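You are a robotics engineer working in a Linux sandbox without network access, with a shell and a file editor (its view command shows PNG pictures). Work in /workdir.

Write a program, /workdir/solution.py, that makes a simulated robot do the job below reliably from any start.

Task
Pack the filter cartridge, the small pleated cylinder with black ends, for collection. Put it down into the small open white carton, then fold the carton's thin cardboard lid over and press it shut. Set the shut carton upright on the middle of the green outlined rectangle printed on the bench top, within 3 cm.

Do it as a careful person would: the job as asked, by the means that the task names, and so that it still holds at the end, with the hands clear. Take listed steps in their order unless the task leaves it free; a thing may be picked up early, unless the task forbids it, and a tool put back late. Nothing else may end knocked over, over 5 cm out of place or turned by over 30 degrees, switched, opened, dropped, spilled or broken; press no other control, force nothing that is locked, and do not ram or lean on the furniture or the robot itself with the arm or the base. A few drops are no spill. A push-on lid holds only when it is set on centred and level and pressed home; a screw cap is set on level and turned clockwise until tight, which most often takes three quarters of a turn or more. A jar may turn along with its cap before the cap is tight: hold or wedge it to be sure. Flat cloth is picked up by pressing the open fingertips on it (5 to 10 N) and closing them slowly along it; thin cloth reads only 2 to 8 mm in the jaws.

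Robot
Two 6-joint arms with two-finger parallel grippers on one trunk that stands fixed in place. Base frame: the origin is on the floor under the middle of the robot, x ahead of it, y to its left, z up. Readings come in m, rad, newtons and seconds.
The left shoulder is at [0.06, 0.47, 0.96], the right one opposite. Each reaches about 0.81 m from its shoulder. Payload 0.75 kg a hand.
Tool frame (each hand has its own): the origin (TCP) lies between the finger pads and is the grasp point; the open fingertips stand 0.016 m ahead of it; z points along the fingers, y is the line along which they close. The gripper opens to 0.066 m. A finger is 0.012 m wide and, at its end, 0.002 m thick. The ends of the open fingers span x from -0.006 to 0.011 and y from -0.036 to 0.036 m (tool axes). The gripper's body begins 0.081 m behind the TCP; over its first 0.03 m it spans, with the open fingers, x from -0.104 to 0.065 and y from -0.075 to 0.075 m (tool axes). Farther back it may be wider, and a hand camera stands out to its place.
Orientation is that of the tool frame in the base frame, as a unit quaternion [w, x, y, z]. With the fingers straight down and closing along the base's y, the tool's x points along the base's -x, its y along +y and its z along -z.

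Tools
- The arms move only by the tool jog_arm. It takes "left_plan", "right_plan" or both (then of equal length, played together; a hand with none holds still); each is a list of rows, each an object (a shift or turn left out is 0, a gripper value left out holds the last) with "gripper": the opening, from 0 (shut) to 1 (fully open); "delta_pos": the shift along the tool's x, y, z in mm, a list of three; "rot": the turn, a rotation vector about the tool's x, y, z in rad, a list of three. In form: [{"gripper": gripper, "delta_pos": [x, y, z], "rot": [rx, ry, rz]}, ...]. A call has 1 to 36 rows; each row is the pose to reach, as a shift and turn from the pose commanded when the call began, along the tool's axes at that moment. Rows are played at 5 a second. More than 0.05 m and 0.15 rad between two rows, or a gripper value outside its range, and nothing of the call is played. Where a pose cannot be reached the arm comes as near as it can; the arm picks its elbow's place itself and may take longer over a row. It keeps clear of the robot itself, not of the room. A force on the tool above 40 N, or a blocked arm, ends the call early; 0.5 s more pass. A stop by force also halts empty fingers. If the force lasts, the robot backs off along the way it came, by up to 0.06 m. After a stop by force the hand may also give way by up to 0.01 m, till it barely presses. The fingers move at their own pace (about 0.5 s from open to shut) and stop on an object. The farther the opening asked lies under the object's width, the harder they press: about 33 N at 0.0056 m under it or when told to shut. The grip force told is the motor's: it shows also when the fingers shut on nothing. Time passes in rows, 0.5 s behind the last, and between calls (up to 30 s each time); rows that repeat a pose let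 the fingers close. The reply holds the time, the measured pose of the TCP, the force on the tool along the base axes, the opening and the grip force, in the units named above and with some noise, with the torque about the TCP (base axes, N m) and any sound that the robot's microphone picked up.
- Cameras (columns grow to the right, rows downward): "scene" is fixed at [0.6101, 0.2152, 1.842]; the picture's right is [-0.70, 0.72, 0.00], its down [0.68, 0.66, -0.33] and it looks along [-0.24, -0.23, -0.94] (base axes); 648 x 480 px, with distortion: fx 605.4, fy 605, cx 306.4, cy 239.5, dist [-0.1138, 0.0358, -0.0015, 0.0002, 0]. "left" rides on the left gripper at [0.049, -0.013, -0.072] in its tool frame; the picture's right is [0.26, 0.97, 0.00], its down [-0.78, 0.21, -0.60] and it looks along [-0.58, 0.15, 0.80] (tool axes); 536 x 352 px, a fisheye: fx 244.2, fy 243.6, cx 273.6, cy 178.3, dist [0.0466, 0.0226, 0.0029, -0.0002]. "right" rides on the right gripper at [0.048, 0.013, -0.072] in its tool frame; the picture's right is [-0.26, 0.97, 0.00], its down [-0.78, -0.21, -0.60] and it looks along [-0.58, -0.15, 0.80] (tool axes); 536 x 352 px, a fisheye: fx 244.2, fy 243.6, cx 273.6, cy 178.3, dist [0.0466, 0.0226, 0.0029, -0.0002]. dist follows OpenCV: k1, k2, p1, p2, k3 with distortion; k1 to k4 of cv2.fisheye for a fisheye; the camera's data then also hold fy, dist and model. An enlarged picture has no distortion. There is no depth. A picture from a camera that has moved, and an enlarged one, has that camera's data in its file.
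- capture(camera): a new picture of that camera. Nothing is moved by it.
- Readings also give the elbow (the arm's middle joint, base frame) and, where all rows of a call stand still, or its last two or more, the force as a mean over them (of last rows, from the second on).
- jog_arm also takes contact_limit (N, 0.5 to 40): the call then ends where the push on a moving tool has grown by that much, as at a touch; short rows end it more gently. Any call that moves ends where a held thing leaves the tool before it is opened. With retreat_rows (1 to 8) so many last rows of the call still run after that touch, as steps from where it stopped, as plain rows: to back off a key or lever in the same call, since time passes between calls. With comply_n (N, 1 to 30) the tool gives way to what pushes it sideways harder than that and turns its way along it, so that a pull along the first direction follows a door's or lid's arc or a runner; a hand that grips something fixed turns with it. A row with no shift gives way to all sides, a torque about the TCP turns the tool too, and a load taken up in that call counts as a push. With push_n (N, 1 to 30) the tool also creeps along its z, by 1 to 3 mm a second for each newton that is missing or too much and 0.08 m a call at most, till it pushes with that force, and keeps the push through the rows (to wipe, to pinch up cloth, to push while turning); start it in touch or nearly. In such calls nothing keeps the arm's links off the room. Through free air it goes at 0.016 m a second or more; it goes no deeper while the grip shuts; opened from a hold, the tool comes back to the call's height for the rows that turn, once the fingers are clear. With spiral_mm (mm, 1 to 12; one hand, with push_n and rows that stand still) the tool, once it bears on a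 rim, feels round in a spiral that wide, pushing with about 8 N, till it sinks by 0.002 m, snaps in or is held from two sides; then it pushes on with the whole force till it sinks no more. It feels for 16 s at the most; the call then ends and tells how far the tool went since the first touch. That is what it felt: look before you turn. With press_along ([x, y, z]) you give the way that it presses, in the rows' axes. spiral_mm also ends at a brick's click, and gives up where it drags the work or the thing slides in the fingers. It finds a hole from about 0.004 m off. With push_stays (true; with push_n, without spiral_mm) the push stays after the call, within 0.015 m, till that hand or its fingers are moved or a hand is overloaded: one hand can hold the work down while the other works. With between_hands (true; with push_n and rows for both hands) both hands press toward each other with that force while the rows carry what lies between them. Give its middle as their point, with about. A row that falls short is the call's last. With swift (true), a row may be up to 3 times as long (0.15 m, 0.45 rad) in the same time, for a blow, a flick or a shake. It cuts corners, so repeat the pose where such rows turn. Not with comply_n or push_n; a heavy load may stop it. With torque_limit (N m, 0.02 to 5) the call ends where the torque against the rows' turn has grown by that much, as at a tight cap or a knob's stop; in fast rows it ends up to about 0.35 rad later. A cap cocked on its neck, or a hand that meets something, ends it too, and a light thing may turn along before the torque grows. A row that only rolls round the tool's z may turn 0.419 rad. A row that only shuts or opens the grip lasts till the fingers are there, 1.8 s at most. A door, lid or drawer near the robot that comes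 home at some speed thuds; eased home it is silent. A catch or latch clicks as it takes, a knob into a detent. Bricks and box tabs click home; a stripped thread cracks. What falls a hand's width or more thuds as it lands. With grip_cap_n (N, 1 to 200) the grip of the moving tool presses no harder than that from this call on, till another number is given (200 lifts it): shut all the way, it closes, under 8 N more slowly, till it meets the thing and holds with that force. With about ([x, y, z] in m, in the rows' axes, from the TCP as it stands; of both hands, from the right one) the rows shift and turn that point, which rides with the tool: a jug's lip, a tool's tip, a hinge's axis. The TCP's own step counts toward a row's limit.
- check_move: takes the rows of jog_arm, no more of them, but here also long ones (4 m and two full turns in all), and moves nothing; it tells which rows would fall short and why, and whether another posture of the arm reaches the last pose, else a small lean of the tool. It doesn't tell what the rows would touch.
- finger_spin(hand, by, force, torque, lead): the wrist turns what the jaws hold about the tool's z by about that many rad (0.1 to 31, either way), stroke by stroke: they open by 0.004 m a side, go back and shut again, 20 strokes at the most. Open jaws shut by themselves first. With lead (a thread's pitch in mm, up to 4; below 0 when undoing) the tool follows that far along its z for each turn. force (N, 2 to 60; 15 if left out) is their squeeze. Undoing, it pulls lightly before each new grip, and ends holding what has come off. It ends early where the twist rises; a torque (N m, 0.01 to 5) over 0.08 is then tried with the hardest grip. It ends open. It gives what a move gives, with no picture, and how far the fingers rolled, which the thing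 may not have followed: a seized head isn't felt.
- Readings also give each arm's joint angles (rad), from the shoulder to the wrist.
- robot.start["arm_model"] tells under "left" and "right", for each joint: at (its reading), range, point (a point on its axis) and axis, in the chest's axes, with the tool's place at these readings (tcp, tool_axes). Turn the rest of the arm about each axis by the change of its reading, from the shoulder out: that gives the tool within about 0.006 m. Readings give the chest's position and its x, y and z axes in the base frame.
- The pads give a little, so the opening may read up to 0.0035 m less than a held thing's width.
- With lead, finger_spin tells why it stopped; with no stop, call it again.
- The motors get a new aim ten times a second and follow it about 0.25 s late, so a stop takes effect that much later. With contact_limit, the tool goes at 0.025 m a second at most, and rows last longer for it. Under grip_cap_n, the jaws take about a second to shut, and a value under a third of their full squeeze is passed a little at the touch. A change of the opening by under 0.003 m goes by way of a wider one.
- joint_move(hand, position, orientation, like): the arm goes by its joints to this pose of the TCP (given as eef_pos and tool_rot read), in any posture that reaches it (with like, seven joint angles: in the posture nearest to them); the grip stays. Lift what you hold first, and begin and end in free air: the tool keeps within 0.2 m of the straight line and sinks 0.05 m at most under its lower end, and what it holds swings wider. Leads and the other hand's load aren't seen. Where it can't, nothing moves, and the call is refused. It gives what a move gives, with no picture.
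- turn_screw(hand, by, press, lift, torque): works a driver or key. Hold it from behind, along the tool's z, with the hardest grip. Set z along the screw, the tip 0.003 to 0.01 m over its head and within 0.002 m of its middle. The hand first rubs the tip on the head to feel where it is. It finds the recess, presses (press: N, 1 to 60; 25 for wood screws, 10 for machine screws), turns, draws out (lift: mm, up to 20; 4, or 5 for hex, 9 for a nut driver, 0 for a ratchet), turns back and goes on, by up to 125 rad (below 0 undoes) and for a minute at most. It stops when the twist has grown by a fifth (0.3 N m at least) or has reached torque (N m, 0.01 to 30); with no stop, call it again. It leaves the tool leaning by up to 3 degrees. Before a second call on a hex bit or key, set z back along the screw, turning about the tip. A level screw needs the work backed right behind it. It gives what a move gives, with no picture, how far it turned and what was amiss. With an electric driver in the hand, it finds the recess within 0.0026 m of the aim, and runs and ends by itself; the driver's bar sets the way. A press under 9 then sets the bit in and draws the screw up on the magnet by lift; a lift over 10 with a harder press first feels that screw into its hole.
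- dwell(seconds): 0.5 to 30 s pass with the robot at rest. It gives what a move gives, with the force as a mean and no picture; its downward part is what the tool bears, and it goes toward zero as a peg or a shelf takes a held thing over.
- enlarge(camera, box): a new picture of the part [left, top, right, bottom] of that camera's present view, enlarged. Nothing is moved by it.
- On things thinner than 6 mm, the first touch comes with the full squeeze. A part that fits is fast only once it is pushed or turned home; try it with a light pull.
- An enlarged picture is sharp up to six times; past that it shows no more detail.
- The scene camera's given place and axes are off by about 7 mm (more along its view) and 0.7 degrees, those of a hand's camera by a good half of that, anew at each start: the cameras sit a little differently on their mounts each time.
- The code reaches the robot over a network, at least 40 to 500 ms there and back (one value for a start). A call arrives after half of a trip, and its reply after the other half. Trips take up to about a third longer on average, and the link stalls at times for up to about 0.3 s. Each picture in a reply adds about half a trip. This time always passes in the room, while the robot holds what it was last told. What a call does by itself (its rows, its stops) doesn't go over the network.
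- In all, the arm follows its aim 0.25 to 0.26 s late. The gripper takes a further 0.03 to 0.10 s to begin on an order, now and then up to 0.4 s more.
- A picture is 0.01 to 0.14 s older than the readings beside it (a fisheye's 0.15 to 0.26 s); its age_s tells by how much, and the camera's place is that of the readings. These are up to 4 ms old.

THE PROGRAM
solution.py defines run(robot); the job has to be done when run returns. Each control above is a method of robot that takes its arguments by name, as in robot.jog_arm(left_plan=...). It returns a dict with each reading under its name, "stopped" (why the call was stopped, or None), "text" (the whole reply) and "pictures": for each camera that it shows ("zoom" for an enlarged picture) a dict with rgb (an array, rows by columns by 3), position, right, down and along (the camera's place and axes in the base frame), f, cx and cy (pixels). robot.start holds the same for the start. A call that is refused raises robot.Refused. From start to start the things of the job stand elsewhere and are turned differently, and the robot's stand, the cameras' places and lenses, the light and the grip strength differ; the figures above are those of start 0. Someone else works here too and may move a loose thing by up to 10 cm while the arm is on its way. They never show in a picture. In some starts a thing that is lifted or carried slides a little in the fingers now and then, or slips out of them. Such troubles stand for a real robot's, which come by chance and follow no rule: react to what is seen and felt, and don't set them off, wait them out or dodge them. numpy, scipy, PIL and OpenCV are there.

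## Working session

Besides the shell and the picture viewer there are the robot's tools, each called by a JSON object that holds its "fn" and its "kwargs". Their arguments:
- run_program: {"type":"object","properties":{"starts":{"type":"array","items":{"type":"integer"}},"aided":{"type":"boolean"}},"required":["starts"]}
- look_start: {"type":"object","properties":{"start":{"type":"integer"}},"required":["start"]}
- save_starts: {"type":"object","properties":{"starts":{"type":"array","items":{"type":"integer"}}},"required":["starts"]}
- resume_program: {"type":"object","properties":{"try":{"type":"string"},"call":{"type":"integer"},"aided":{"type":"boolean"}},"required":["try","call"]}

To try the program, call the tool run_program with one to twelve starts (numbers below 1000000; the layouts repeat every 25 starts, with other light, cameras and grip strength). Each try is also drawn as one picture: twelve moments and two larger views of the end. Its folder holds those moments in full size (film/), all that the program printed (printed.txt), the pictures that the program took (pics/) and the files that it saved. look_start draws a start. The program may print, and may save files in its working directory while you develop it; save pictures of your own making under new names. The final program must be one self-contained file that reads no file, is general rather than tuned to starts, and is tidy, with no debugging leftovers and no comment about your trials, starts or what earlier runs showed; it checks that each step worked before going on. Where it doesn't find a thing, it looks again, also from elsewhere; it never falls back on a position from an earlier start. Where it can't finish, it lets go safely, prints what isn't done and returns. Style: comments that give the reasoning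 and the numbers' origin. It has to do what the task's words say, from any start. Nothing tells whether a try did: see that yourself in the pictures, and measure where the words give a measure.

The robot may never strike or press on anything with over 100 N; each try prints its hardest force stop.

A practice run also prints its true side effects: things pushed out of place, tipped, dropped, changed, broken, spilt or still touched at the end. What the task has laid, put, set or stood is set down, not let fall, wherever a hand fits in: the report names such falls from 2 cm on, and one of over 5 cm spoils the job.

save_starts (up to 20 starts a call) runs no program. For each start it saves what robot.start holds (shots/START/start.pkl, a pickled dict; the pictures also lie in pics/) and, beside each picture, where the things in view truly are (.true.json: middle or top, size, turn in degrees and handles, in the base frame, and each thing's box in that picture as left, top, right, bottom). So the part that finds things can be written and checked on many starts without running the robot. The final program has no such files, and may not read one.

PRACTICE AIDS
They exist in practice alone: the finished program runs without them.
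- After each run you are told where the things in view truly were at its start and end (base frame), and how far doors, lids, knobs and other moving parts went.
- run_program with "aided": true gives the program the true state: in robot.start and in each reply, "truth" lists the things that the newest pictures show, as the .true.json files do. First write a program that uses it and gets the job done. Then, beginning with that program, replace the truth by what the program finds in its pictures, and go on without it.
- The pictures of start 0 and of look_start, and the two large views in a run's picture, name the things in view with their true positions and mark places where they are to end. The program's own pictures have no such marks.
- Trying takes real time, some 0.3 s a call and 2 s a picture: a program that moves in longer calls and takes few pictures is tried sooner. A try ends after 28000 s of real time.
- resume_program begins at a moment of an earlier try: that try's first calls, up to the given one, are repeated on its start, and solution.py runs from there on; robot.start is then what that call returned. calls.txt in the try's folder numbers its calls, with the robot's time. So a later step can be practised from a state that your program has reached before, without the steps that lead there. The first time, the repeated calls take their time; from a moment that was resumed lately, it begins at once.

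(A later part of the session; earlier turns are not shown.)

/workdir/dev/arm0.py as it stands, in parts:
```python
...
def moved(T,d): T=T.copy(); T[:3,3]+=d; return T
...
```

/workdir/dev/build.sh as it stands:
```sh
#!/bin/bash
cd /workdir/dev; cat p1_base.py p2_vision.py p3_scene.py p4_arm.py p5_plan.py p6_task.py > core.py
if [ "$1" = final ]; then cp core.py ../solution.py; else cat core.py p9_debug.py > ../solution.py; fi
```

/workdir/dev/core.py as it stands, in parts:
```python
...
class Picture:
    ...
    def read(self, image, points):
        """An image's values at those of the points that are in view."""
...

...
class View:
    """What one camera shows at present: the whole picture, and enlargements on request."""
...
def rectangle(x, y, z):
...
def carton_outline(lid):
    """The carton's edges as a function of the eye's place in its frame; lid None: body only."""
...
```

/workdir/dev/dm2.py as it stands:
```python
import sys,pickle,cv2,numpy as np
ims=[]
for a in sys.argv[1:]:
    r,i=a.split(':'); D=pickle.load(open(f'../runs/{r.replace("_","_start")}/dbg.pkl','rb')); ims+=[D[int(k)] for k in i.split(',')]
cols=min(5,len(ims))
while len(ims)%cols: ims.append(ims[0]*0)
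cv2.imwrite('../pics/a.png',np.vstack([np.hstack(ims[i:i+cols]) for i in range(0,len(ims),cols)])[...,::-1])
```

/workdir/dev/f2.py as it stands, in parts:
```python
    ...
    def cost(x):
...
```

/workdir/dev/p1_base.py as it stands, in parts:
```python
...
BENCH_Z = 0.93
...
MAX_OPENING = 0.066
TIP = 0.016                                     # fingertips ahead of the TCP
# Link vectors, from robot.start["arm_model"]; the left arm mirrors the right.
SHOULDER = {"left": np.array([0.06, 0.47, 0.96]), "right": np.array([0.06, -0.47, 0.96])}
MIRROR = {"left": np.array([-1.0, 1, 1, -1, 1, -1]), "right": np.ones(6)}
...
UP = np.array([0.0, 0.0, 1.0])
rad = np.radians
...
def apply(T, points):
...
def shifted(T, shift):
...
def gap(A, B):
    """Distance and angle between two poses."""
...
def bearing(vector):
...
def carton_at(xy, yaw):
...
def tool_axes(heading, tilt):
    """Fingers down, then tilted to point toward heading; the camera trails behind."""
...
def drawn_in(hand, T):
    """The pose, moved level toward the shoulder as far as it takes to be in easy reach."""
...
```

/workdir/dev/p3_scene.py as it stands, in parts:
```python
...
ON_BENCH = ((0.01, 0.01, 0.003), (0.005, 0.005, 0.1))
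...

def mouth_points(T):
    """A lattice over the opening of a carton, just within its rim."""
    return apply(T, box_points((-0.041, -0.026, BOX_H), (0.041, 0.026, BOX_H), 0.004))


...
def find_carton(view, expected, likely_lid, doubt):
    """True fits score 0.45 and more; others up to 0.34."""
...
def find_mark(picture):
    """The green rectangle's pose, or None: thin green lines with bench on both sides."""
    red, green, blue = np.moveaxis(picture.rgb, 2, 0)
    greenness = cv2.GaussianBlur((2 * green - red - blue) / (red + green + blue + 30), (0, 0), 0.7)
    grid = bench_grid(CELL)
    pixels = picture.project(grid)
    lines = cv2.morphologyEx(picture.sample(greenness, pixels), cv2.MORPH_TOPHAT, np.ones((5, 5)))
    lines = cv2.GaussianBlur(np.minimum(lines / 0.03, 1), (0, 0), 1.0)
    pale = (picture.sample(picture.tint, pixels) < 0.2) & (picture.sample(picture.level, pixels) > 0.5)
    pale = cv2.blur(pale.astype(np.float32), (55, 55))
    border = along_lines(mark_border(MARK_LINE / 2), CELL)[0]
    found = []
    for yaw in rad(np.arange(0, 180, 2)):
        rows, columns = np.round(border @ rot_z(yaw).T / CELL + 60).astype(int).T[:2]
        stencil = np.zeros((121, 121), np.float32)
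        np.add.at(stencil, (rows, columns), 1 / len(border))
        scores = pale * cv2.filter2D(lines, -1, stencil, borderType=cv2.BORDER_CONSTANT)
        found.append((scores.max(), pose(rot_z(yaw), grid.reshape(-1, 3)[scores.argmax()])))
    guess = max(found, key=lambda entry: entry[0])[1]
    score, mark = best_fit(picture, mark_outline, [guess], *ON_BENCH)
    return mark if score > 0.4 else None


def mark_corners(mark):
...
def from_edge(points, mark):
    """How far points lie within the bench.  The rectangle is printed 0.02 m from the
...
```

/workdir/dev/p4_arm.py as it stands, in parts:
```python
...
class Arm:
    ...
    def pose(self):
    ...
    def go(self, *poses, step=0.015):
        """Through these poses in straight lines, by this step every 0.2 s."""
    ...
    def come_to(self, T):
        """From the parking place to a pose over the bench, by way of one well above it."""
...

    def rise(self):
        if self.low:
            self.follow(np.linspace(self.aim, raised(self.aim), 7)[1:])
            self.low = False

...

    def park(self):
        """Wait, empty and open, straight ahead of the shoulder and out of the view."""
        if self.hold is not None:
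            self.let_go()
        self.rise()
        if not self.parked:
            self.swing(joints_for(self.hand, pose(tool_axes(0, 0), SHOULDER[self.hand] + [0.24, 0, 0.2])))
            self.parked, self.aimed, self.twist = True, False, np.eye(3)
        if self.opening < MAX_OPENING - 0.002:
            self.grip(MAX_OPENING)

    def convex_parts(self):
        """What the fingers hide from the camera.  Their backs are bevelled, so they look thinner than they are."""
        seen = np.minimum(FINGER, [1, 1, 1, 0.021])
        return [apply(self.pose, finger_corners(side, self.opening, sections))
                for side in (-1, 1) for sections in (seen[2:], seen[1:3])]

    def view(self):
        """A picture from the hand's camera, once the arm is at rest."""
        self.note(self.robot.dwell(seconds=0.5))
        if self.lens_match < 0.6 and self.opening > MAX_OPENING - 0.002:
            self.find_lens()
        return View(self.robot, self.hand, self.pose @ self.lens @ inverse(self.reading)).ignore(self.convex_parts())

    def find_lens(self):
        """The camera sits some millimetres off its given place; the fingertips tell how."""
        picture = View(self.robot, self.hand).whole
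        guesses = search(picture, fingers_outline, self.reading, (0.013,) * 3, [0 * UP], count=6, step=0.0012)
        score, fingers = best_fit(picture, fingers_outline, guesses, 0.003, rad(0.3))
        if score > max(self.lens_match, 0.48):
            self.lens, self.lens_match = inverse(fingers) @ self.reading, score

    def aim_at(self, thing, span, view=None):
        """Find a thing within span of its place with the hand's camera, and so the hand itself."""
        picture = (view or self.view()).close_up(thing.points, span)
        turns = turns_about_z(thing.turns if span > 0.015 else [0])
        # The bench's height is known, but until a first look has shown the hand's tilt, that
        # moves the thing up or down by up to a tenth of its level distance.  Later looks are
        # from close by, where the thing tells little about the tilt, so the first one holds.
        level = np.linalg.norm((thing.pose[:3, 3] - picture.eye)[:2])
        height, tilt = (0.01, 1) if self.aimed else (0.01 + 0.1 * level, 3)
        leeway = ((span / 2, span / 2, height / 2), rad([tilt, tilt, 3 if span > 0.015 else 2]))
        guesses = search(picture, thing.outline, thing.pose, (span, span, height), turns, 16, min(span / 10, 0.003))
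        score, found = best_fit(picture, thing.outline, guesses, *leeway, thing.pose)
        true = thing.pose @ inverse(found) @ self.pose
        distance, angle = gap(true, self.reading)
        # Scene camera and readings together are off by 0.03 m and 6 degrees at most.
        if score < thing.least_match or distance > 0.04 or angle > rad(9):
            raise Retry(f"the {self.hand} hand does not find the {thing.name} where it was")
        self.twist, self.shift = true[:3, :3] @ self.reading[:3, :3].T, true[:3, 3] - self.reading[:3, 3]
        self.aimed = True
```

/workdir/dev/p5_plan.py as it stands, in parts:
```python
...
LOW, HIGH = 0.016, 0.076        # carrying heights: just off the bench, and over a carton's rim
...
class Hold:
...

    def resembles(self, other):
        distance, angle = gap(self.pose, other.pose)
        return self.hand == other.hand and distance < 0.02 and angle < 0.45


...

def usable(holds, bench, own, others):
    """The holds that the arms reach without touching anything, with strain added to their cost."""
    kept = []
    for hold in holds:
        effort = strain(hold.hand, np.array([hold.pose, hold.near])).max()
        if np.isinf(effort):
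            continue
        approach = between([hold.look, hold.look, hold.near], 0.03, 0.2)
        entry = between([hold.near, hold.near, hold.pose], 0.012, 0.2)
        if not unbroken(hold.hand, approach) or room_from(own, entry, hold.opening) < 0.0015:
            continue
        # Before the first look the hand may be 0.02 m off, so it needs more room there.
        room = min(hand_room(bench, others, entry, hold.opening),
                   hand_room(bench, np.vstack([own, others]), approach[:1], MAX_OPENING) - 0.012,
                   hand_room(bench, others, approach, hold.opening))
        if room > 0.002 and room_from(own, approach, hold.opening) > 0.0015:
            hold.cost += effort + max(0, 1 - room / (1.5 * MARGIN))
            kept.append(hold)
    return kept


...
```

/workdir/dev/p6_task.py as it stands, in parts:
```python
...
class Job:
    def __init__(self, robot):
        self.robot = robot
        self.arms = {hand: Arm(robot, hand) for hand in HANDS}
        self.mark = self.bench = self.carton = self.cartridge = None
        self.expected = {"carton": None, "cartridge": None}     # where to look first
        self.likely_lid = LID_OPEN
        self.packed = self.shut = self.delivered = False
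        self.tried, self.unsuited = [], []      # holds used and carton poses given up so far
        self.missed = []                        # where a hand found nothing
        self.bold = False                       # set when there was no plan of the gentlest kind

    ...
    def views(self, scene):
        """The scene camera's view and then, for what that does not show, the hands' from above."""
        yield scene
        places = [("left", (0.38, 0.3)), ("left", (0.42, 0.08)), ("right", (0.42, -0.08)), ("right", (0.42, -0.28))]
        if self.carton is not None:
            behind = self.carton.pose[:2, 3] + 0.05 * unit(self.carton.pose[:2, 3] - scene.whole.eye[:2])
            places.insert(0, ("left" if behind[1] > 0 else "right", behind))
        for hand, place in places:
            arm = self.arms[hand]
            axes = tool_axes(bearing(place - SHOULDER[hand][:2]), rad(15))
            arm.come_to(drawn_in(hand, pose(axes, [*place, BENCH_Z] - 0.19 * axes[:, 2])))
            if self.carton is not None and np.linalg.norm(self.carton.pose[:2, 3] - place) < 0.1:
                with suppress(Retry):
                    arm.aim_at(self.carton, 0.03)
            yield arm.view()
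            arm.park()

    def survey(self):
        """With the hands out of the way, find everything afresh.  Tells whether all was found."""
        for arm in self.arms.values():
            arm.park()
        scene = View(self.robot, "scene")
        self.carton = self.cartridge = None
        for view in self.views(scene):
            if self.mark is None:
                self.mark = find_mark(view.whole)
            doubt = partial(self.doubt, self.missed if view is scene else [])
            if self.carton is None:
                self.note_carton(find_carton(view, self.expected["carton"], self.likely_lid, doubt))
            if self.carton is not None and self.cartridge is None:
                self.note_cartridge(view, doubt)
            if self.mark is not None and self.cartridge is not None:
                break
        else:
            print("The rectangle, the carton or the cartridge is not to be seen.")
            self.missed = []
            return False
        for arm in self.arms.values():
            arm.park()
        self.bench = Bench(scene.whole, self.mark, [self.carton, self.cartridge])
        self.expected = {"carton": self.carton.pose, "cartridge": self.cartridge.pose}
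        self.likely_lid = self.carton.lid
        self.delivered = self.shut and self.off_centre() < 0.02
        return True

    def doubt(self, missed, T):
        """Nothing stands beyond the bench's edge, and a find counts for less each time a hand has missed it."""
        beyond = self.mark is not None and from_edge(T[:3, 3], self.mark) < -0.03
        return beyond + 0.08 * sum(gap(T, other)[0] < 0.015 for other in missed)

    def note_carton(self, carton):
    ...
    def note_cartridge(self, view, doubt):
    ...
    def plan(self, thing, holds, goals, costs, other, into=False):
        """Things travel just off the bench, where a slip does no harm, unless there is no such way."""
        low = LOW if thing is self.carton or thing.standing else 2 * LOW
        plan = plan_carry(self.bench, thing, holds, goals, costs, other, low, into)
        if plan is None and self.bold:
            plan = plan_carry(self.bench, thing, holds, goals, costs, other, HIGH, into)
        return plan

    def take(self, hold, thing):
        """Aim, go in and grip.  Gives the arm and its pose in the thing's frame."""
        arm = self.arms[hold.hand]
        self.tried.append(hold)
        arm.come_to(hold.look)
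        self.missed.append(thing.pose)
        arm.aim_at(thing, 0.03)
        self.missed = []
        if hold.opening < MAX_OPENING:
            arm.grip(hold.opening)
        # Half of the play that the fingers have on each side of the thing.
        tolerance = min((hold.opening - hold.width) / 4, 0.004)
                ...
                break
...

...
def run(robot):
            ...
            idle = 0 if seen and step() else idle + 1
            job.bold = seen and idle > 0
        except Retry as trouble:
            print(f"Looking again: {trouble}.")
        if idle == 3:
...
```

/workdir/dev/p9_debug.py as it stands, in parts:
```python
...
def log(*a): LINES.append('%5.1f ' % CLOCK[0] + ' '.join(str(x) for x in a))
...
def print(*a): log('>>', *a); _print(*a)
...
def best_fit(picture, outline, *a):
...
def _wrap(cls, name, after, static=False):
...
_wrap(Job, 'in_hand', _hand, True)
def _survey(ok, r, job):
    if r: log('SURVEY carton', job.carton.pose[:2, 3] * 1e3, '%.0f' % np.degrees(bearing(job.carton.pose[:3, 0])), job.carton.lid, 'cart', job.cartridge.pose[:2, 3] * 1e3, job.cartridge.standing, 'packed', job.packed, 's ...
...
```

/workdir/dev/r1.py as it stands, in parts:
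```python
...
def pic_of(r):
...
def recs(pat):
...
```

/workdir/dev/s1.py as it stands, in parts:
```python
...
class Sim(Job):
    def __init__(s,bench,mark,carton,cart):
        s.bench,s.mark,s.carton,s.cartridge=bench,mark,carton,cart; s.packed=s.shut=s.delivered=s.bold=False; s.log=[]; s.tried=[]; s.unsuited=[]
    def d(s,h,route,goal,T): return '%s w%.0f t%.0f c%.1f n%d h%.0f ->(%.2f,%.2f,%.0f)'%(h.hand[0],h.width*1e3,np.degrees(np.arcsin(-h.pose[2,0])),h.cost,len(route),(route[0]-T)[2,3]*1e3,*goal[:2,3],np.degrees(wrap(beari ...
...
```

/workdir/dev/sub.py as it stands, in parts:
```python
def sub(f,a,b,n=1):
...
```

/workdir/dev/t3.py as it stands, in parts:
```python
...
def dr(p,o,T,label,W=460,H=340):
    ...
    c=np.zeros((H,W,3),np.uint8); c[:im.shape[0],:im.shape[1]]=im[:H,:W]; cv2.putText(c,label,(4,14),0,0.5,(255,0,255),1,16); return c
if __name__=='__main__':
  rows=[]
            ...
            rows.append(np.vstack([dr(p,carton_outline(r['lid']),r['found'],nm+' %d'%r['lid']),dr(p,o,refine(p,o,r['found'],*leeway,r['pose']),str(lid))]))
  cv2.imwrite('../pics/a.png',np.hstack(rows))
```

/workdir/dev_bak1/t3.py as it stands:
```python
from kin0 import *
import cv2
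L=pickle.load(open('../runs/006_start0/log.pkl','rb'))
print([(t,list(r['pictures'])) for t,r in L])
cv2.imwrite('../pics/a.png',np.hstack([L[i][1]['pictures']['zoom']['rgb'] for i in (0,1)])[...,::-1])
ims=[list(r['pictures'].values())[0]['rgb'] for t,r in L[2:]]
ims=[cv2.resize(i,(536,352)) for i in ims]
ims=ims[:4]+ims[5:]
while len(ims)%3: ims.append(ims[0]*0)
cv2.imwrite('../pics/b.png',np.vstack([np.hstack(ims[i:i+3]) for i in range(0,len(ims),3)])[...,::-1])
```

```bash
cd /workdir/dev; export OMP_NUM_THREADS=1 OPENBLAS_NUM_THREADS=1; mkdir -p bak; cp p?_*.py bak/; python - <<'E'
from sub import sub
# camera place
sub('p1_base.py','''TIP = 0.016                                     # fingertips ahead of the TCP
''','''TIP = 0.016                                     # fingertips ahead of the TCP
CAMERA = (0.049, 0, -0.072)                     # in the tool frame, midway between the two hands' places
''')
# mark
sub('p3_scene.py','''def mouth_points(T):''','''class Mark:
    name, least_match, turns = "rectangle", 0.35, (-5, 0, 5)

    def __init__(self, T):
        self.pose, self.outline, self.points = T, mark_outline, mark_corners(T)


def mouth_points(T):''')
sub('p3_scene.py','''    score, mark = best_fit(picture, mark_outline, [guess], *ON_BENCH)
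''','''    # Its height is left free: its size in the picture tells how far off the camera truly is.
    score, mark = best_fit(picture, mark_outline, [guess], 0.015, ON_BENCH[1])
''')
sub('p4_arm.py','''            self.parked, self.aimed, self.twist = True, False, np.eye(3)
''','''            self.parked, self.aimed, self.twist, self.shift = True, False, np.eye(3), np.zeros(3)
''')
sub('p4_arm.py','''    def rise(self):''','''    def overlook(self, place):
        """Bring the camera over a place on the bench, with the fingertips 0.17 above all that stands there."""
        axes = tool_axes(bearing(place[:2] - SHOULDER[self.hand][:2]), rad(5))
        self.park()
        self.come_to(drawn_in(self.hand, pose(axes, [*place[:2], BENCH_Z] - axes @ [-0.05, 0, 0.2])))

    def rise(self):''')
sub('p4_arm.py','''        # Scene camera and readings together are off by 0.03 m and 6 degrees at most.
        if score < thing.least_match or distance > 0.04 or angle > rad(9):''','''        # The readings are off by 0.03 m and 6 degrees at most; beyond that the thing has moved.
        if score < thing.least_match or distance > max(span, 0.04) or angle > rad(9):''')
sub('p5_plan.py','''def usable(holds, bench, own, others):
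    """The holds that the arms reach without touching anything, with strain added to their cost."""
''','''def in_sight(hold, others):
    """Whether the hand's camera will see past these points to where the fingertips are to go."""
    lines = np.linspace([apply(T, CAMERA) for T in (hold.look, hold.near)], apply(hold.pose, TIP * UP), 20)
    return np.linalg.norm(lines.reshape(-1, 1, 3) - others, axis=2).min(initial=1.0) > 0.015


def usable(holds, bench, own, others):
    """The holds that the arms can aim and reach without touching anything, with strain added to their cost."""
''')
sub('p5_plan.py','''        if np.isinf(effort):
            continue
        approach''','''        if np.isinf(effort) or not in_sight(hold, others):
            continue
        approach''')
sub('p6_task.py','''        self.tried, self.unsuited = [], []      # holds used and carton poses given up so far
''','''        self.correction = np.eye(4)             # of the scene camera's given place
        self.tried, self.unsuited = [], []      # holds used and carton poses given up so far
        self.failed = []                        # holds used since the last step that worked
''')
sub('p6_task.py','''            arm = self.arms[hand]
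            axes = tool_axes(bearing(place - SHOULDER[hand][:2]), rad(15))
            arm.come_to(drawn_in(hand, pose(axes, [*place, BENCH_Z] - 0.19 * axes[:, 2])))
''','''            arm = self.arms[hand]
            arm.overlook(np.array(place))
''')
sub('p6_task.py','''    def survey(self):
        """With the hands out of the way, find everything afresh.  Tells whether all was found."""
        for arm in self.arms.values():
            arm.park()
        scene = View(self.robot, "scene")
        self.carton = self.cartridge = None
        for view in self.views(scene):
            if self.mark is None:
                self.mark = find_mark(view.whole)
            doubt = partial(self.doubt, self.missed if view is scene else [])
            if self.carton is None:
                self.note_carton(find_carton(view, self.expected["carton"], self.likely_lid, doubt))
            if self.carton is not None and self.cartridge is None:
                self.note_cartridge(view, doubt)
            if self.mark is not None and self.cartridge is not None:
                break
        else:
            print("The rectangle, the carton or the cartridge is not to be seen.")
            self.missed = []
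            return False
        for arm in self.arms.values():
            arm.park()
''','''    def park(self):
        for arm in self.arms.values():
            arm.park()

    def take_bearings(self):
        """Find the rectangle.  The scene camera may be 0.03 off, more than the arms' reach can
        spare; as the print cannot move, a hand's look at it tells that error."""
        scene, arm = View(self.robot, "scene"), self.arms["right"]
        for view in self.views(scene):
            seen = find_mark(view.whole)
            if seen is not None:
                mark = Mark(carton_at(seen[:2, 3], bearing(seen[:3, 0])))
                self.park()
                with suppress(Retry):
                    arm.overlook(seen[:2, 3])
                    arm.aim_at(mark, 0.06)
                self.mark = shifted(mark.pose, -arm.shift * [1, 1, 0])
                if view is scene:
                    self.correction = pose(np.eye(3), (self.mark - seen)[:3, 3])
                self.park()
                return

    def survey(self):
        """With the hands out of the way, find the things afresh.  Tells whether all was found."""
        self.park()
        if self.mark is None:
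            self.take_bearings()
        if self.mark is None:
            print("The rectangle is not to be seen.")
            return False
        scene = View(self.robot, "scene", self.correction)
        self.carton = self.cartridge = None
        for view in self.views(scene):
            doubt = partial(self.doubt, self.missed if view is scene else [])
            if self.carton is None:
                self.note_carton(find_carton(view, self.expected["carton"], self.likely_lid, doubt))
            if self.carton is not None:
                self.note_cartridge(view, doubt)
            if self.cartridge is not None:
                break
        else:
            print(f"The {'carton' if self.carton is None else 'cartridge'} is not to be seen.")
            self.missed = []
            return False
        self.park()
''')
sub('p6_task.py','''        beyond = self.mark is not None and from_edge(T[:3, 3], self.mark) < -0.03
''','''        beyond = from_edge(T[:3, 3], self.mark) < -0.03
''')
sub('p6_task.py','''        low = LOW if thing is self.carton or thing.standing else 2 * LOW
''','''        # Where a hand has just failed twice, something else has to change first.
        holds = [hold for hold in holds if self.bold or sum(map(hold.adjoins, self.failed)) < 2]
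        low = LOW if thing is self.carton or thing.standing else 2 * LOW
''')
sub('p6_task.py','''        self.tried.append(hold)
''','''        self.tried.append(hold)
        self.failed.append(hold)
''')
sub('p6_task.py','''            job.bold = seen and idle > 0
''','''            job.bold = seen and idle > 0
            job.failed = []
''')
sub('p5_plan.py','''    def resembles(self, other):''','''    def adjoins(self, other):
        return self.hand == other.hand and gap(self.pose, other.pose)[0] < 0.04

    def resembles(self, other):''')
sub('s1.py','s.tried=[]; ','s.tried=[]; s.failed=[]; ')
sub('p9_debug.py',"def _survey(","_wrap(Job, 'take_bearings', lambda ok, r, job: log('BEARINGS', job.mark[:3, 3] * 1e3, 'corr', job.correction[:3, 3] * 1e3))\ndef _survey(")
E
./build.sh; cat ev.sh; python s1.py "range(50)" '' 4 | cut -c1-300; python s1.py "range(50)" cart 4 | cut -c1-300
```

```text
#!/bin/bash
# compact event view of runs
for d in ../runs/$1; do echo "== $(basename $d)"; python3 - $d <<'P'
import sys,re
out=[]
for l in open(sys.argv[1]+'/log.txt'):
    w=l.replace('[',' ').replace(']',' ').split()
    if len(w)<2: continue
    if w[1]=='aim': out.append(f"{w[2]}{w[3][0]}{'K' if w[4]=='cartridge' else 'C'}{'' if w[5]=='True' else '!!'} {w[6][1:]} d"+','.join('%.0f'%float(x) for x in w[8:11]))
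    elif w[1]=='in_hand': out.append(f"{w[2]}H {w[3][1:]} "+','.join('%.0f'%float(x) for x in w[4:10]))
    elif w[1]=='!': out.append('click' if 'click' in l and 'None' in l else l.strip()[:200])
    elif w[1]=='lens': out.append('lens'+w[3][1:])
    elif w[1]=='fit_lid': out.append(f"{w[2]}L{w[3]} {w[4][1:]}")
    elif w[1]=='fit_cart': out.append(f"{w[2]}{w[3][0]}{'' if w[4]=='True' else 'ly'} {w[5][1:]}")
    elif w[1]=='>>': out.append('\n '+w[0]+' '+(' '.join(w[2:]) if w[2] in('Looking','Not') else ' '.join(w[2:5]))+':')
print(' | '.join(out).replace(': |',':').replace('| \n','\n'))
P
done
2 (0.43,-0.00,-57) k(0.38,0.24) CARTO l w2 t45 c0.3 n12 h16 ->(0.46,0.10,15) | CARTO l w2 t15 c0.3 n9 h16 ->(0.46,0.12,75) | CARTR l w36 t0 c0.0 n11 h16 ->(0.44,0.34,15) | IN l w36 t-15 c0.1 n21 h16  | FOLD c0.4 0.0 deliver 60 n19 11s
10 (0.45,-0.06,62) k(0.45,0.16) CARTO r w60 t58 c0.6 n15 h16 ->(0.52,0.08,30) | CARTO l w2 t-15 c1.5 n19 h16 ->(0.50,0.34,30) | IN l w36 t-8 c0.0 n17 h16 | CARTO l w60 t58 c0.4 n17 h16 ->(0.50,0.10,30) | FOLD c0.4 0.0 deliver 0 n21 6s
23 (0.30,0.07,-5) k(0.33,0.15) CARTO l w2 t0 c0.2 n14 h16 ->(0.36,0.04,105) | CARTO l w2 t-15 c0.2 n7 h16 ->(0.36,0.02,75) | CARTR l w36 t10 c0.0 n8 h16 ->(0.36,0.20,15) | IN l w36 t-15 c0.1 n18 h16  | FOLD c0.5 0.0 deliver 75 n14 8s
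35 (0.45,-0.06,62) k(0.45,0.16) CARTO r w60 t58 c0.6 n15 h16 ->(0.52,0.08,30) | CARTR l w36 t20 c0.1 n16 h16 ->(0.48,0.38,30) | CARTO r w60 t58 c0.4 n9 h16 ->(0.50,0.14,75) | IN l w36 t-15 c0.6 n21 h16  | FOLD c1.1 0.0 deliver 60 n23 9s
50 50 [ 0  0  2 34 10  4]
10 (0.45,-0.06,62) k(0.47,0.26) CARTO r w60 t58 c0.6 n16 h16 ->(0.50,0.10,30) | CARTO l w60 t58 c0.4 n27 h16 ->(0.50,0.40,30) | IN l w36 t0 c0.0 n16 h16 | CARTO l w60 t58 c0.4 n20 h16 ->(0.50,0.10,30) | FOLD c0.4 0.0 deliver 0 n21 6s
35 (0.45,-0.06,62) k(0.54,0.20) CARTO r w60 t58 c0.6 n16 h16 ->(0.50,0.10,30) | CARTO l w60 t58 c0.4 n22 h16 ->(0.50,0.42,15) | IN l w36 t20 c0.1 n22 h16  | CARTO l w2 t15 c0.3 n20 h16 ->(0.50,0.12,30) | FOLD c0.4 0.0 deliver 0 n22 3s
37 (0.49,0.19,-3) k(0.34,0.13) CARTO l w2 t15 c0.3 n8 h16 ->(0.48,0.14,30) | CARTO l w2 t15 c0.3 n10 h16 ->(0.42,0.22,60) | IN l w36 t-8 c0.0 n16 h16 | FOLD c1.3 0.0 NO-DELIVER | CARTO l w60 t58 c0.4 n22 h16 ->(0.41,-0.12,90) 7s
50 50 [ 0  0  2 31 14  3]
```

{"fn": "run_program", "kwargs": {"starts": [98,135,60,104,118,122]}}

```text
start 98: the program ran to its end; ended at 260 s after 176 calls; force stops 0; side effects: none; picture: runs/023_start98/film.png
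truly, at the start (base frame, m): filter cartridge middle [0.325, 0.148, 0.955], turned -62.0 degrees; small white carton top [0.296, 0.075, 0.934], turned -5.0 degrees; small white carton lid middle [0.3, 0.125, 1.016], turned to 130.0 degrees (shut 0.0, open 150.0); small white carton middle [0.296, 0.075, 0.96], turned -5.0 degrees; green pick-up mark top [0.365, -0.165, 0.93], turned -90.0 degrees; ash grey dummy cheese middle [0.515, 0.265, 0.947], turned -90.0 degrees; round dummy cheese middle [0.555, 0.135, 0.954], turned -90.0 degrees; pass tray middle [0.545, 0.09, 0.955], turned -90.0 degrees; flat orange dummy cheese middle [0.645, 0.25, 0.944], turned -90.0 degrees; top right drawer middle [0.429, 0.005, 0.798], slid to 0.0 (shut 0.0, open 0.38); undersized dummy cheese middle [0.545, -0.11, 0.947], turned -90.0 degrees; wire rack middle [0.58, 0.47, 0.936], turned -89.0 degrees
truly, at the end (base frame, m): small white carton top [0.368, -0.166, 0.934], turned 72.0 degrees; small white carton lid middle [0.37, -0.167, 0.992], turned to -0.0 degrees (shut 0.0, open 150.0); small white carton middle [0.368, -0.166, 0.96], turned 72.0 degrees; green pick-up mark top [0.365, -0.165, 0.93], turned -90.0 degrees; round dummy cheese middle [0.53, 0.54, 0.963], turned -90.0 degrees; wire rack middle [0.58, 0.47, 0.936], turned -89.0 degrees; tall white dummy cheese middle [0.505, 0.69, 0.959], turned -90.0 degrees; ash grey dummy cheese middle [0.515, 0.265, 0.947], turned -90.0 degrees; round dummy cheese middle [0.63, 0.535, 0.962], turned -60.0 degrees
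truly, parts that move: small white carton lid turns from 0 (shut) to 150 (open) degrees: 130 at the start, -0 to 130.2 on the way, -0 at the end; top right drawer slides from 0 (shut) to 380 (open) mm: 0 at the start, 0 to 0 on the way, 0 at the end; second right drawer slides from 0 (shut) to 380 (open) mm: 0 at the start, 0 to 0 on the way, 0 at the end
Moving the carton with the left hand.
Moving the carton with the left hand.
Moving the cartridge with the left hand.
Putting the cartridge in with the left hand.
Folding the lid over.
Setting the carton on the rectangle.
Done: the shut carton stands 2 mm from the rectangle's middle.

start 135: the program ran to its end; ended at 403 s after 266 calls; force stops 0; side effects: none; picture: runs/023_start135/film.png
truly, at the start (base frame, m): filter cartridge middle [0.454, 0.163, 0.955], turned -58.0 degrees; small white carton top [0.449, -0.057, 0.934], turned 62.0 degrees; small white carton lid middle [0.404, -0.034, 1.016], turned to 130.0 degrees (shut 0.0, open 150.0); small white carton middle [0.449, -0.057, 0.96], turned 62.0 degrees; green pick-up mark top [0.515, -0.215, 0.93], turned -90.0 degrees
truly, at the end (base frame, m): small white carton top [0.512, -0.218, 0.934], turned 74.0 degrees; small white carton lid middle [0.513, -0.218, 0.992], turned to -0.0 degrees (shut 0.0, open 150.0); small white carton middle [0.512, -0.218, 0.96], turned 74.0 degrees; green pick-up mark top [0.515, -0.215, 0.93], turned -90.0 degrees
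truly, parts that move: small white carton lid turns from 0 (shut) to 150 (open) degrees: 130 at the start, -0 to 130.2 on the way, -0 at the end; top right drawer slides from 0 (shut) to 380 (open) mm: 0 at the start, 0 to 0 on the way, 0 at the end; second right drawer slides from 0 (shut) to 380 (open) mm: 0 at the start, 0 to 0 on the way, 0 at the end
Moving the carton with the right hand.
Moving the carton with the right hand.
Looking again: the right hand does not find the carton where it was.
Moving the carton with the right hand.
Moving the cartridge with the left hand.
Moving the carton with the right hand.
Putting the cartridge in with the left hand.
Folding the lid over.
Moving the carton with the right hand.
Done: the shut carton stands 6 mm from the rectangle's middle.

start 60: the program ran to its end; ended at 298 s after 187 calls; force stops 0; side effects: none; picture: runs/023_start60/film.png
truly, at the start (base frame, m): filter cartridge middle [0.454, 0.163, 0.955], turned -58.0 degrees; small white carton top [0.449, -0.057, 0.934], turned 62.0 degrees; small white carton lid middle [0.404, -0.034, 1.016], turned to 130.0 degrees (shut 0.0, open 150.0); small white carton middle [0.449, -0.057, 0.96], turned 62.0 degrees; green pick-up mark top [0.515, -0.215, 0.93], turned -90.0 degrees
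truly, at the end (base frame, m): small white carton top [0.513, -0.222, 0.934], turned -1.0 degrees; small white carton lid middle [0.513, -0.223, 0.992], turned to -0.0 degrees (shut 0.0, open 150.0); small white carton middle [0.513, -0.222, 0.96], turned -1.0 degrees
truly, parts that move: small white carton lid turns from 0 (shut) to 150 (open) degrees: 130 at the start, -0 to 130.1 on the way, -0 at the end; top right drawer slides from 0 (shut) to 380 (open) mm: 0 at the start, 0 to 0 on the way, 0 at the end; second right drawer slides from 0 (shut) to 380 (open) mm: 0 at the start, 0 to 0 on the way, 0 at the end
Moving the carton with the right hand.
Moving the carton with the left hand.
Putting the cartridge in with the left hand.
Moving the carton with the left hand.
Folding the lid over.
Setting the carton on the rectangle.
Done: the shut carton stands 10 mm from the rectangle's middle.

start 104: the program ran to its end; ended at 221 s after 156 calls; force stops 0; side effects: none; picture: runs/023_start104/film.png
truly, at the start (base frame, m): filter cartridge middle [0.402, 0.164, 0.955], turned -164.0 degrees; small white carton top [0.307, 0.028, 0.934], turned -96.0 degrees; small white carton lid middle [0.357, 0.023, 1.016], turned to 130.0 degrees (shut 0.0, open 150.0); small white carton middle [0.307, 0.028, 0.96], turned -96.0 degrees; green pick-up mark top [0.365, -0.215, 0.93], turned -90.0 degrees; ash grey dummy cheese middle [0.523, 0.215, 0.947], turned -90.0 degrees; undersized dummy cheese middle [0.553, -0.16, 0.947], turned -90.0 degrees; round dummy cheese middle [0.563, 0.085, 0.954], turned -90.0 degrees; pass tray middle [0.553, 0.04, 0.955], turned -90.0 degrees; reject tray middle [0.553, -0.2, 0.955], turned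 -90.0 degrees; top right drawer middle [0.429, -0.045, 0.798], slid to 0.0 (shut 0.0, open 0.38); flat orange dummy cheese middle [0.653, 0.2, 0.944], turned -90.0 degrees
truly, at the end (base frame, m): small white carton top [0.367, -0.217, 0.934], turned 60.0 degrees; small white carton lid middle [0.368, -0.218, 0.992], turned to -0.0 degrees (shut 0.0, open 150.0); small white carton middle [0.367, -0.217, 0.96], turned 60.0 degrees; green pick-up mark top [0.365, -0.215, 0.93], turned -90.0 degrees; round dummy cheese middle [0.538, 0.49, 0.963], turned -90.0 degrees; tall white dummy cheese middle [0.513, 0.64, 0.959], turned -90.0 degrees; wire rack middle [0.588, 0.42, 0.936], turned -89.0 degrees; round dummy cheese middle [0.638, 0.485, 0.962], turned -60.0 degrees; ash grey dummy cheese middle [0.523, 0.215, 0.947], turned -90.0 degrees; reject tray middle [0.553, -0.2, 0.955], turned -90.0 degrees
truly, parts that move: small white carton lid turns from 0 (shut) to 150 (open) degrees: 130 at the start, -0 to 130.4 on the way, -0 at the end; top right drawer slides from 0 (shut) to 380 (open) mm: 0 at the start, 0 to 0 on the way, 0 at the end; second right drawer slides from 0 (shut) to 380 (open) mm: 0 at the start, 0 to 0 on the way, 0 at the end
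Moving the carton with the left hand.
Looking again: the left hand does not find the carton where it was.
Moving the carton with the right hand.
Moving the carton with the left hand.
Putting the cartridge in with the left hand.
Folding the lid over.
Setting the carton on the rectangle.
Done: the shut carton stands 2 mm from the rectangle's middle.

start 118: the program ran to its end; ended at 192 s after 136 calls; force stops 0; side effects: none; picture: runs/023_start118/film.png
truly, at the start (base frame, m): filter cartridge middle [0.295, 0.178, 0.955], turned 17.0 degrees; small white carton top [0.322, -0.065, 0.934], turned 81.0 degrees; small white carton lid middle [0.272, -0.057, 1.016], turned to 130.0 degrees (shut 0.0, open 150.0); small white carton middle [0.322, -0.065, 0.96], turned 81.0 degrees; green pick-up mark top [0.365, -0.265, 0.93], turned -90.0 degrees; round dummy cheese middle [0.543, 0.44, 0.963], turned -90.0 degrees; tall white dummy cheese middle [0.518, 0.59, 0.959], turned -90.0 degrees; undersized dummy cheese middle [0.558, -0.21, 0.947], turned -90.0 degrees; reject tray middle [0.558, -0.25, 0.955], turned -90.0 degrees; pass tray middle [0.558, -0.01, 0.955], turned -90.0 degrees; wire rack middle [0.593, 0.37, 0.936], turned -89.0 degrees; top right drawer middle [0.429, -0.095, 0.798], slid to 0.0 (shut 0.0, open 0.38); round dummy cheese middle [0.568, 0.035, 0.954], turned -90.0 degrees; round dummy cheese middle [0.643, 0.435, 0.962], turned -60.0 degrees; ash grey dummy cheese middle [0.528, 0.165, 0.947], turned -90.0 degrees
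truly, at the end (base frame, m): small white carton top [0.364, -0.266, 0.934], turned 61.0 degrees; small white carton lid middle [0.365, -0.266, 0.992], turned to -0.0 degrees (shut 0.0, open 150.0); small white carton middle [0.364, -0.266, 0.96], turned 61.0 degrees; green pick-up mark top [0.365, -0.265, 0.93], turned -90.0 degrees; round dummy cheese middle [0.543, 0.44, 0.963], turned -90.0 degrees; tall white dummy cheese middle [0.518, 0.59, 0.959], turned -90.0 degrees; wire rack middle [0.593, 0.37, 0.936], turned -89.0 degrees; reject tray middle [0.558, -0.25, 0.955], turned -90.0 degrees; round dummy cheese middle [0.643, 0.435, 0.962], turned -60.0 degrees; undersized dummy cheese middle [0.558, -0.21, 0.947], turned -90.0 degrees; ash grey dummy cheese middle [0.528, 0.165, 0.947], turned -90.0 degrees
truly, parts that move: small white carton lid turns from 0 (shut) to 150 (open) degrees: 130 at the start, -0 to 132.9 on the way, -0 at the end; top right drawer slides from 0 (shut) to 380 (open) mm: 0 at the start, 0 to 0 on the way, 0 at the end; second right drawer slides from 0 (shut) to 380 (open) mm: 0 at the start, 0 to 0 on the way, 0 at the end
Moving the carton with the right hand.
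Looking again: the right hand does not find the carton where it was.
Moving the carton with the right hand.
Putting the cartridge in with the left hand.
Folding the lid over.
Setting the carton on the rectangle.
Done: the shut carton stands 2 mm from the rectangle's middle.

start 122: the program ran to its end; ended at 170 s after 110 calls; force stops 0; side effects: none; picture: runs/023_start122/film.png
truly, at the start (base frame, m): filter cartridge middle [0.332, 0.224, 0.955], turned 24.0 degrees; small white carton top [0.383, -0.048, 0.934], turned -135.0 degrees; small white carton lid middle [0.419, -0.083, 1.016], turned to 130.0 degrees (shut 0.0, open 150.0); small white carton middle [0.383, -0.048, 0.96], turned -135.0 degrees; green pick-up mark top [0.415, -0.115, 0.93], turned -90.0 degrees; top right drawer middle [0.479, 0.055, 0.798], slid to 0.0 (shut 0.0, open 0.38); pass tray middle [0.65, 0.109, 0.955], turned -90.0 degrees; round dummy cheese middle [0.66, 0.154, 0.954], turned -90.0 degrees; reject tray middle [0.65, -0.131, 0.955], turned -90.0 degrees; undersized dummy cheese middle [0.65, -0.091, 0.947], turned -90.0 degrees; ash grey dummy cheese middle [0.62, 0.284, 0.947], turned -90.0 degrees
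truly, at the end (base frame, m): small white carton top [0.417, -0.114, 0.934], turned 90.0 degrees; small white carton lid middle [0.419, -0.114, 0.992], turned to -0.0 degrees (shut 0.0, open 150.0); small white carton middle [0.417, -0.114, 0.96], turned 90.0 degrees; green pick-up mark top [0.415, -0.115, 0.93], turned -90.0 degrees; round dummy cheese middle [0.635, 0.559, 0.963], turned -90.0 degrees; ash grey dummy cheese middle [0.62, 0.284, 0.947], turned -90.0 degrees; tall white dummy cheese middle [0.61, 0.709, 0.959], turned -90.0 degrees; wire rack middle [0.685, 0.489, 0.936], turned -89.0 degrees
truly, parts that move: small white carton lid turns from 0 (shut) to 150 (open) degrees: 130 at the start, -0 to 131.7 on the way, -0 at the end; top right drawer slides from 0 (shut) to 380 (open) mm: 0 at the start, 0 to 0 on the way, 0 at the end; second right drawer slides from 0 (shut) to 380 (open) mm: 0 at the start, 0 to 0 on the way, 0 at the end
Moving the carton with the left hand.
Putting the cartridge in with the left hand.
Folding the lid over.
Setting the carton on the rectangle.
Done: the shut carton stands 4 mm from the rectangle's middle.
```

```bash
cd /workdir/dev; grep -h -E "BEARINGS|rectangle (True|False)" ../runs/023*/log.txt | cut -c1-150; ./ev.sh '023*' | cut -c1-260; python dm2.py 023_98:0 023_135:0 023_60:0 023_104:0 023_118:0 023_122:0
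```

```text
  8.7 aim 0 right rectangle True 0.86 d [ 5.4 -8.2 -1. ] shift [ 3.9 -0.5  1.7] twist [2.  2.3 2. ]
 13.2 BEARINGS [ 370.5 -215.8  930. ] corr [-3.9  0.5 -8.9]
  7.5 aim 0 right rectangle True 0.87 d [17.7  8.9 -0.5] shift [-20.2  -8.4  -0.3] twist [-1.2 -1.4  2.6]
 12.1 BEARINGS [ 365.6 -266.9  930. ] corr [20.2  8.4  3.6]
  9.2 aim 0 right rectangle True 0.68 d [ 0.2 -1.4 -1.1] shift [-2.4  3.6  1.1] twist [ 0.2  0.1 -3.5]
 14.4 BEARINGS [ 415.1 -114.   930. ] corr [ 2.4 -3.6 -8.6]
  9.7 aim 0 right rectangle True 0.87 d [30.2 -3.1 -1.4] shift [-27.8  -6.1   1. ] twist [ 2.7  0.7 -0.2]
 15.4 BEARINGS [ 518.2 -219.1  930. ] corr [27.8  6.1 17.3]
  9.9 aim 0 right rectangle True 0.88 d [  4.  -22.7  -1. ] shift [-2.1 12.   0.8] twist [2.8 0.5 0.9]
 15.8 BEARINGS [ 517.3 -217.3  930. ] corr [  2.1 -12.    5.8]
  8.1 aim 0 right rectangle True 0.86 d [10.8 -9.6 -2.7] shift [-7.2  0.9  2. ] twist [ 3.5  1.8 -3.6]
 13.5 BEARINGS [ 371. -169.  930.] corr [ 7.2 -0.9 -9.3]
== 023_start104
lens.62 | 0rC .86 d5,-8,-1 | 1L130 .58 | 2b .64 
 13.2 Moving the carton: lens.69 | 3lC .67 d-7,6,-4 | 4lC!! .20 d-2,-6,-4 
 39.8 Looking again: the left hand does not find the carton where it was.: 5L130 .56 | 6L130 .59 | 7b .64 
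 45.9 Moving the carton: 8rC .58 d2,10,6 | 9rC .60 d-1,2,1 | 10L130 .67 | 11b .63 
 79.2 Moving the carton: 12lC .64 d-13,4,-1 | 13lC .64 d-1,-1,1 | 14L130 .56 | 15b .64 
 112.5 Putting the cartridge: 16lK .78 d-14,4,-4 | 17lK .70 d1,-0,1 | 18H .61 0,-0,-0,0,-0,-0 | 19lC .64 d2,0,1 | 20H .62 0,-0,0,0,0,-1 | 21lC .63 d-0,0,-0 | 22L130 .54 | 23i .58 
 155.1 Folding the lid: 24rC .70 d-2,-1,-11 | 25rC .63 d-10,-1,-3 | 26rC .65 d-1,-0,-0 | 27lC .61 d-2,14,-4 | click | 28L0 .00 
 204.0 Setting the carton: 29L0 .74 
 220.9 Done: the shut:
== 023_start118
lens.74 | 0rC .87 d18,9,-0 | 1L130 .54 | 2b .62 
 12.1 Moving the carton: 3rC .73 d-9,8,3 | 4rC!! .34 d-7,18,6 
 37.7 Looking again: the right hand does not find the carton where it was.: 5L130 .56 | 6L130 .56 | 7b .62 
 43.5 Moving the carton: 8rC .70 d-5,5,4 | 9rC .57 d0,-2,1 | 10L130 .69 | 11b .61 
 76.4 Putting the cartridge: lens.68 | 12lK .68 d-4,-4,-1 | 13lK .70 d-0,0,0 | 14H .50 -2,2,0,0,8,1 | 15lC .66 d0,-3,-4 | 16H .51 -3,2,0,0,8,2 | 17lC .65 d0,0,1 | 18L130 .69 | 19i .50 
 129.9 Folding the lid: 20rC .65 d-4,3,0 | 21rC .59 d1,-1,2 | 22rC .63 d0,0,0 | 23lC .61 d-5,-2,-1 | click | 24L0 .00 
 174.9 Setting the carton: 25L0 .58 
 192.1 Done: the shut:
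== 023_start122
lens.63 | 0rC .68 d0,-1,-1 | 1L130 .54 | 2b .59 
 14.4 Moving the carton: lens.66 | 3lC .63 d-10,-5,-3 | 4lC .64 d-0,-0,2 | 5L130 .51 | 6b .58 
 61.8 Putting the cartridge: 7lK .80 d-8,-10,-4 | 8lK .67 d1,-0,2 | 9H .57 0,0,-1,-0,-0,0 | 10lC .66 d0,1,2 | 11H .58 -0,0,-0,-0,4,0 | 12lC .62 d0,0,-0 | 13L130 .54 | 14i .57 
 111.0 Folding the lid: 15rC .63 d-1,2,-2 | 16rC .68 d3,-0,0 | 17lC .66 d-8,2,-14 | click | 18L0 .00 
 155.3 Setting the carton: 19L0 .74 
 169.7 Done: the shut:
== 023_start135
lens.74 | 0rC .87 d30,-3,-1 | 1L130 .68 | 2b .64 
 15.4 Moving the carton: 3rC .65 d-6,-1,-10 | 4rC .55 d-6,2,0 | 5rC .55 d1,2,-0 | 6L130 .53 | 7b .64 
 67.4 Moving the carton: 8rC .57 d1,4,4 | 9rC!! .29 d10,1,4 
 85.9 Looking again: the right hand does not find the carton where it was.: 10L130 .51 | 11L130 .52 | 12b .65 
 91.4 Moving the carton: 13rC .59 d0,4,2 | 14rC .61 d-7,9,3 | 15rC .60 d1,1,0 | 16rC .66 d-1,0,-0 | 17L130 .52 | 18b .64 
 138.6 Moving the cartridge: lens.69 | 19lK .56 d0,6,-9 | 20lK .49 d-3,0,2 | 21lK .50 d0,-0,0 | 22L130 .52 | 23b .62 
 181.6 Moving the carton: 24rC .60 d-3,3,5 | 25rC .58 d-7,8,3 | 26rC .63 d1,0,0 | 27rC .64 d-0,0,-0 | 28L130 .64 | 29b .60 
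 229.2 Putting the cartridge: 30lK .66 d-7,9,0 | 31lK .58 d-1,-4,1 | 32lK .61 d0,-1,1 | 33H .57 0,3,0,-0,-0,-0 | 34lC .63 d4,-5,-0 | 35H .55 0,2,0,-0,-0,0 | 36lC .61 d-1,0,-1 | 37L130 .65 | 38i .56 
 287.5 Folding the lid: 39rC .66 d-6,0,-12 | 40rC .62 d-11,4,-1 | 41rC .70 d-1,0,0 | 42lC .48 d-8,2,9 | click | 43L0 .00 | 44L0 .65 
 353.9 Moving the carton: 45rC .71 d-5,0,-10 | 46rC .71 d-11,5,-2 | 47rC .75 d-1,0,0 | 48L0 .64 
 402.4 Done: the shut:
== 023_start60
lens.73 | 0rC .88 d4,-23,-1 | 1L130 .58 | 2b .75 
 15.8 Moving the carton: 3rC .66 d1,-4,-10 | 4rC .59 d-10,7,3 | 5rC .70 d-1,2,0 | 6rC .71 d-1,-1,-1 | 7L130 .66 | 8b .75 
 81.0 Moving the carton: lens.66 | 9lC .74 d11,2,1 | 10lC .54 d2,1,-6 | 11lC .55 d5,-1,-5 | 12L130 .63 | 13b .75 
 126.9 Putting the cartridge: 14lK .64 d9,0,-5 | 15lK .45 d-8,-4,-2 | 16lK .48 d0,-0,2 | 17H .61 0,-1,-1,3,-1,-1 | 18lC .74 d1,6,3 | 19H .61 1,-1,-1,3,-1,-0 | 20lC .69 d2,-0,1 | 21L130 .62 | 22i .67 
 183.0 Moving the carton: 23lC .64 d11,-8,14 | 24lC .68 d-3,-16,-2 | 25lC .69 d-1,-1,-1 | 26L130 .63 | 27i .68 
 220.6 Folding the lid: 28rC .64 d5,-3,2 | 29rC .73 d-6,6,3 | 30rC .70 d0,1,-0 | 31lC .52 d3,12,-23 | click | 32L0 .00 
 278.2 Setting the carton: 33L0 .71 
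 296.7 Done: the shut:
== 023_start98
lens.69 | 0rC .86 d11,-10,-3 | 1L130 .61 | 2bly .22 | 3bly .06 | 4bly .20 | 5bly .17 | 6bly .08 | 7ily .13 | lens.74 | 8lC .54 d-20,-16,5 | 9b .64 
 44.1 Moving the carton: 10lC .68 d-12,-10,4 | 11lC .68 d-2,-2,1 | 12L130 .62 | 13b .65 
 76.6 Moving the carton: 14lC .70 d-15,-10,1 | 15lC .67 d0,-1,2 | 16L130 .58 | 17b .60 
 111.0 Moving the cartridge: 18lK .75 d-10,-14,3 | 19lK .71 d0,-2,2 | 20L130 .52 | 21b .61 
 141.8 Putting the cartridge: 22lK .78 d-12,-12,-2 | 23lK .69 d1,2,2 | 24lK .72 d0,-0,0 | 25H .62 -0,-1,-0,0,2,0 | 26lC .62 d-0,2,4 | 27H .62 -0,-1,-0,-0,2,3 | 28lC .61 d-0,0,0 | 29L130 .52 | 30i .55 
 194.1 Folding the lid: 31rC .65 d-0,-5,-14 | 32rC .60 d-10,4,2 | 33rC .62 d0,1,0 | 34lC .59 d-20,-0,-3 | click | 35L0 .00 
 245.0 Setting the carton: 36L0 .63 
 259.2 Done: the shut:
```

View /workdir/pics/a.png

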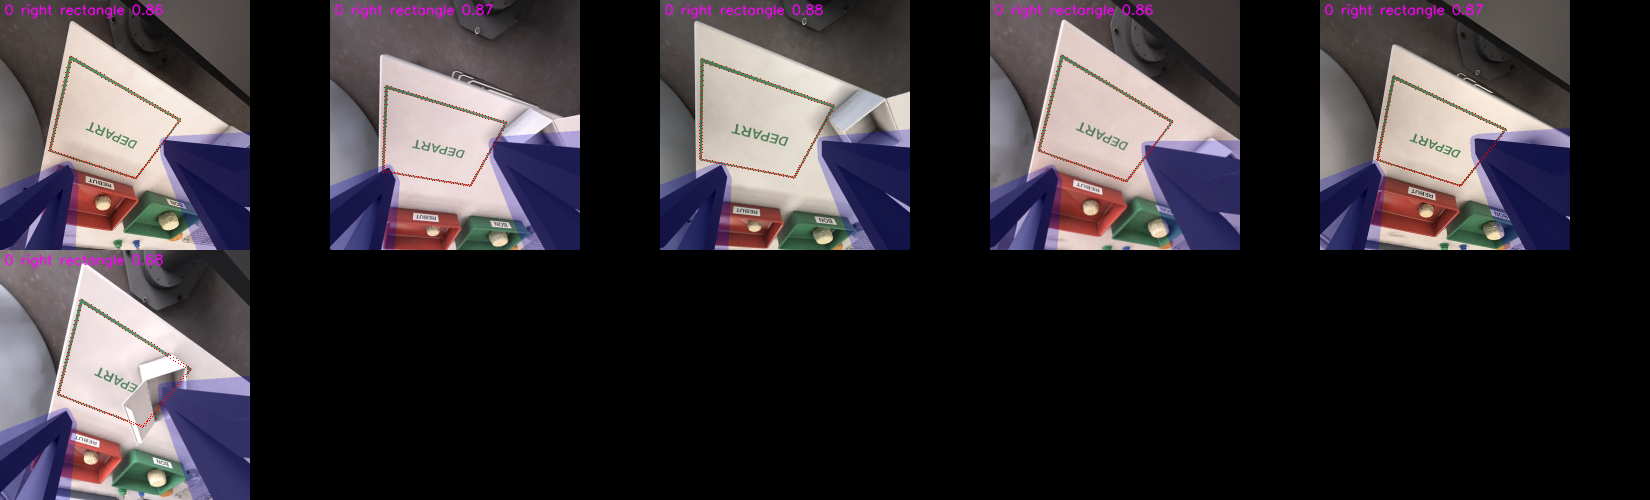

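```bash
cd /workdir/dev; cat > dm3.py <<'E'
exec(open('t3.py').read().split("if __name__")[0])
ims=[]
for a in sys.argv[1:]:
    run,ns=a.split(':'); ns=[int(n) for n in ns.split(',')]
    for name,r in recs(run.replace('_','_start')):
        if r['n'] in ns and r['kind']=='aim':
            o=carton_outline(r['lid']) if r['name']=='carton' else cartridge_outline
            ims.append(dr(pic_of(r),o,r['found'],'%s %d %.2f'%(run,r['n'],r['score']),450,400))
cols=min(4,len(ims))
while len(ims)%cols: ims.append(ims[0]*0)
cv2.imwrite('../pics/a.png',np.vstack([np.hstack(ims[i:i+cols]) for i in range(0,len(ims),cols)]))
E
python dm3.py 023_135:42,20 023_60:31,15
```

```text
(no output)
```

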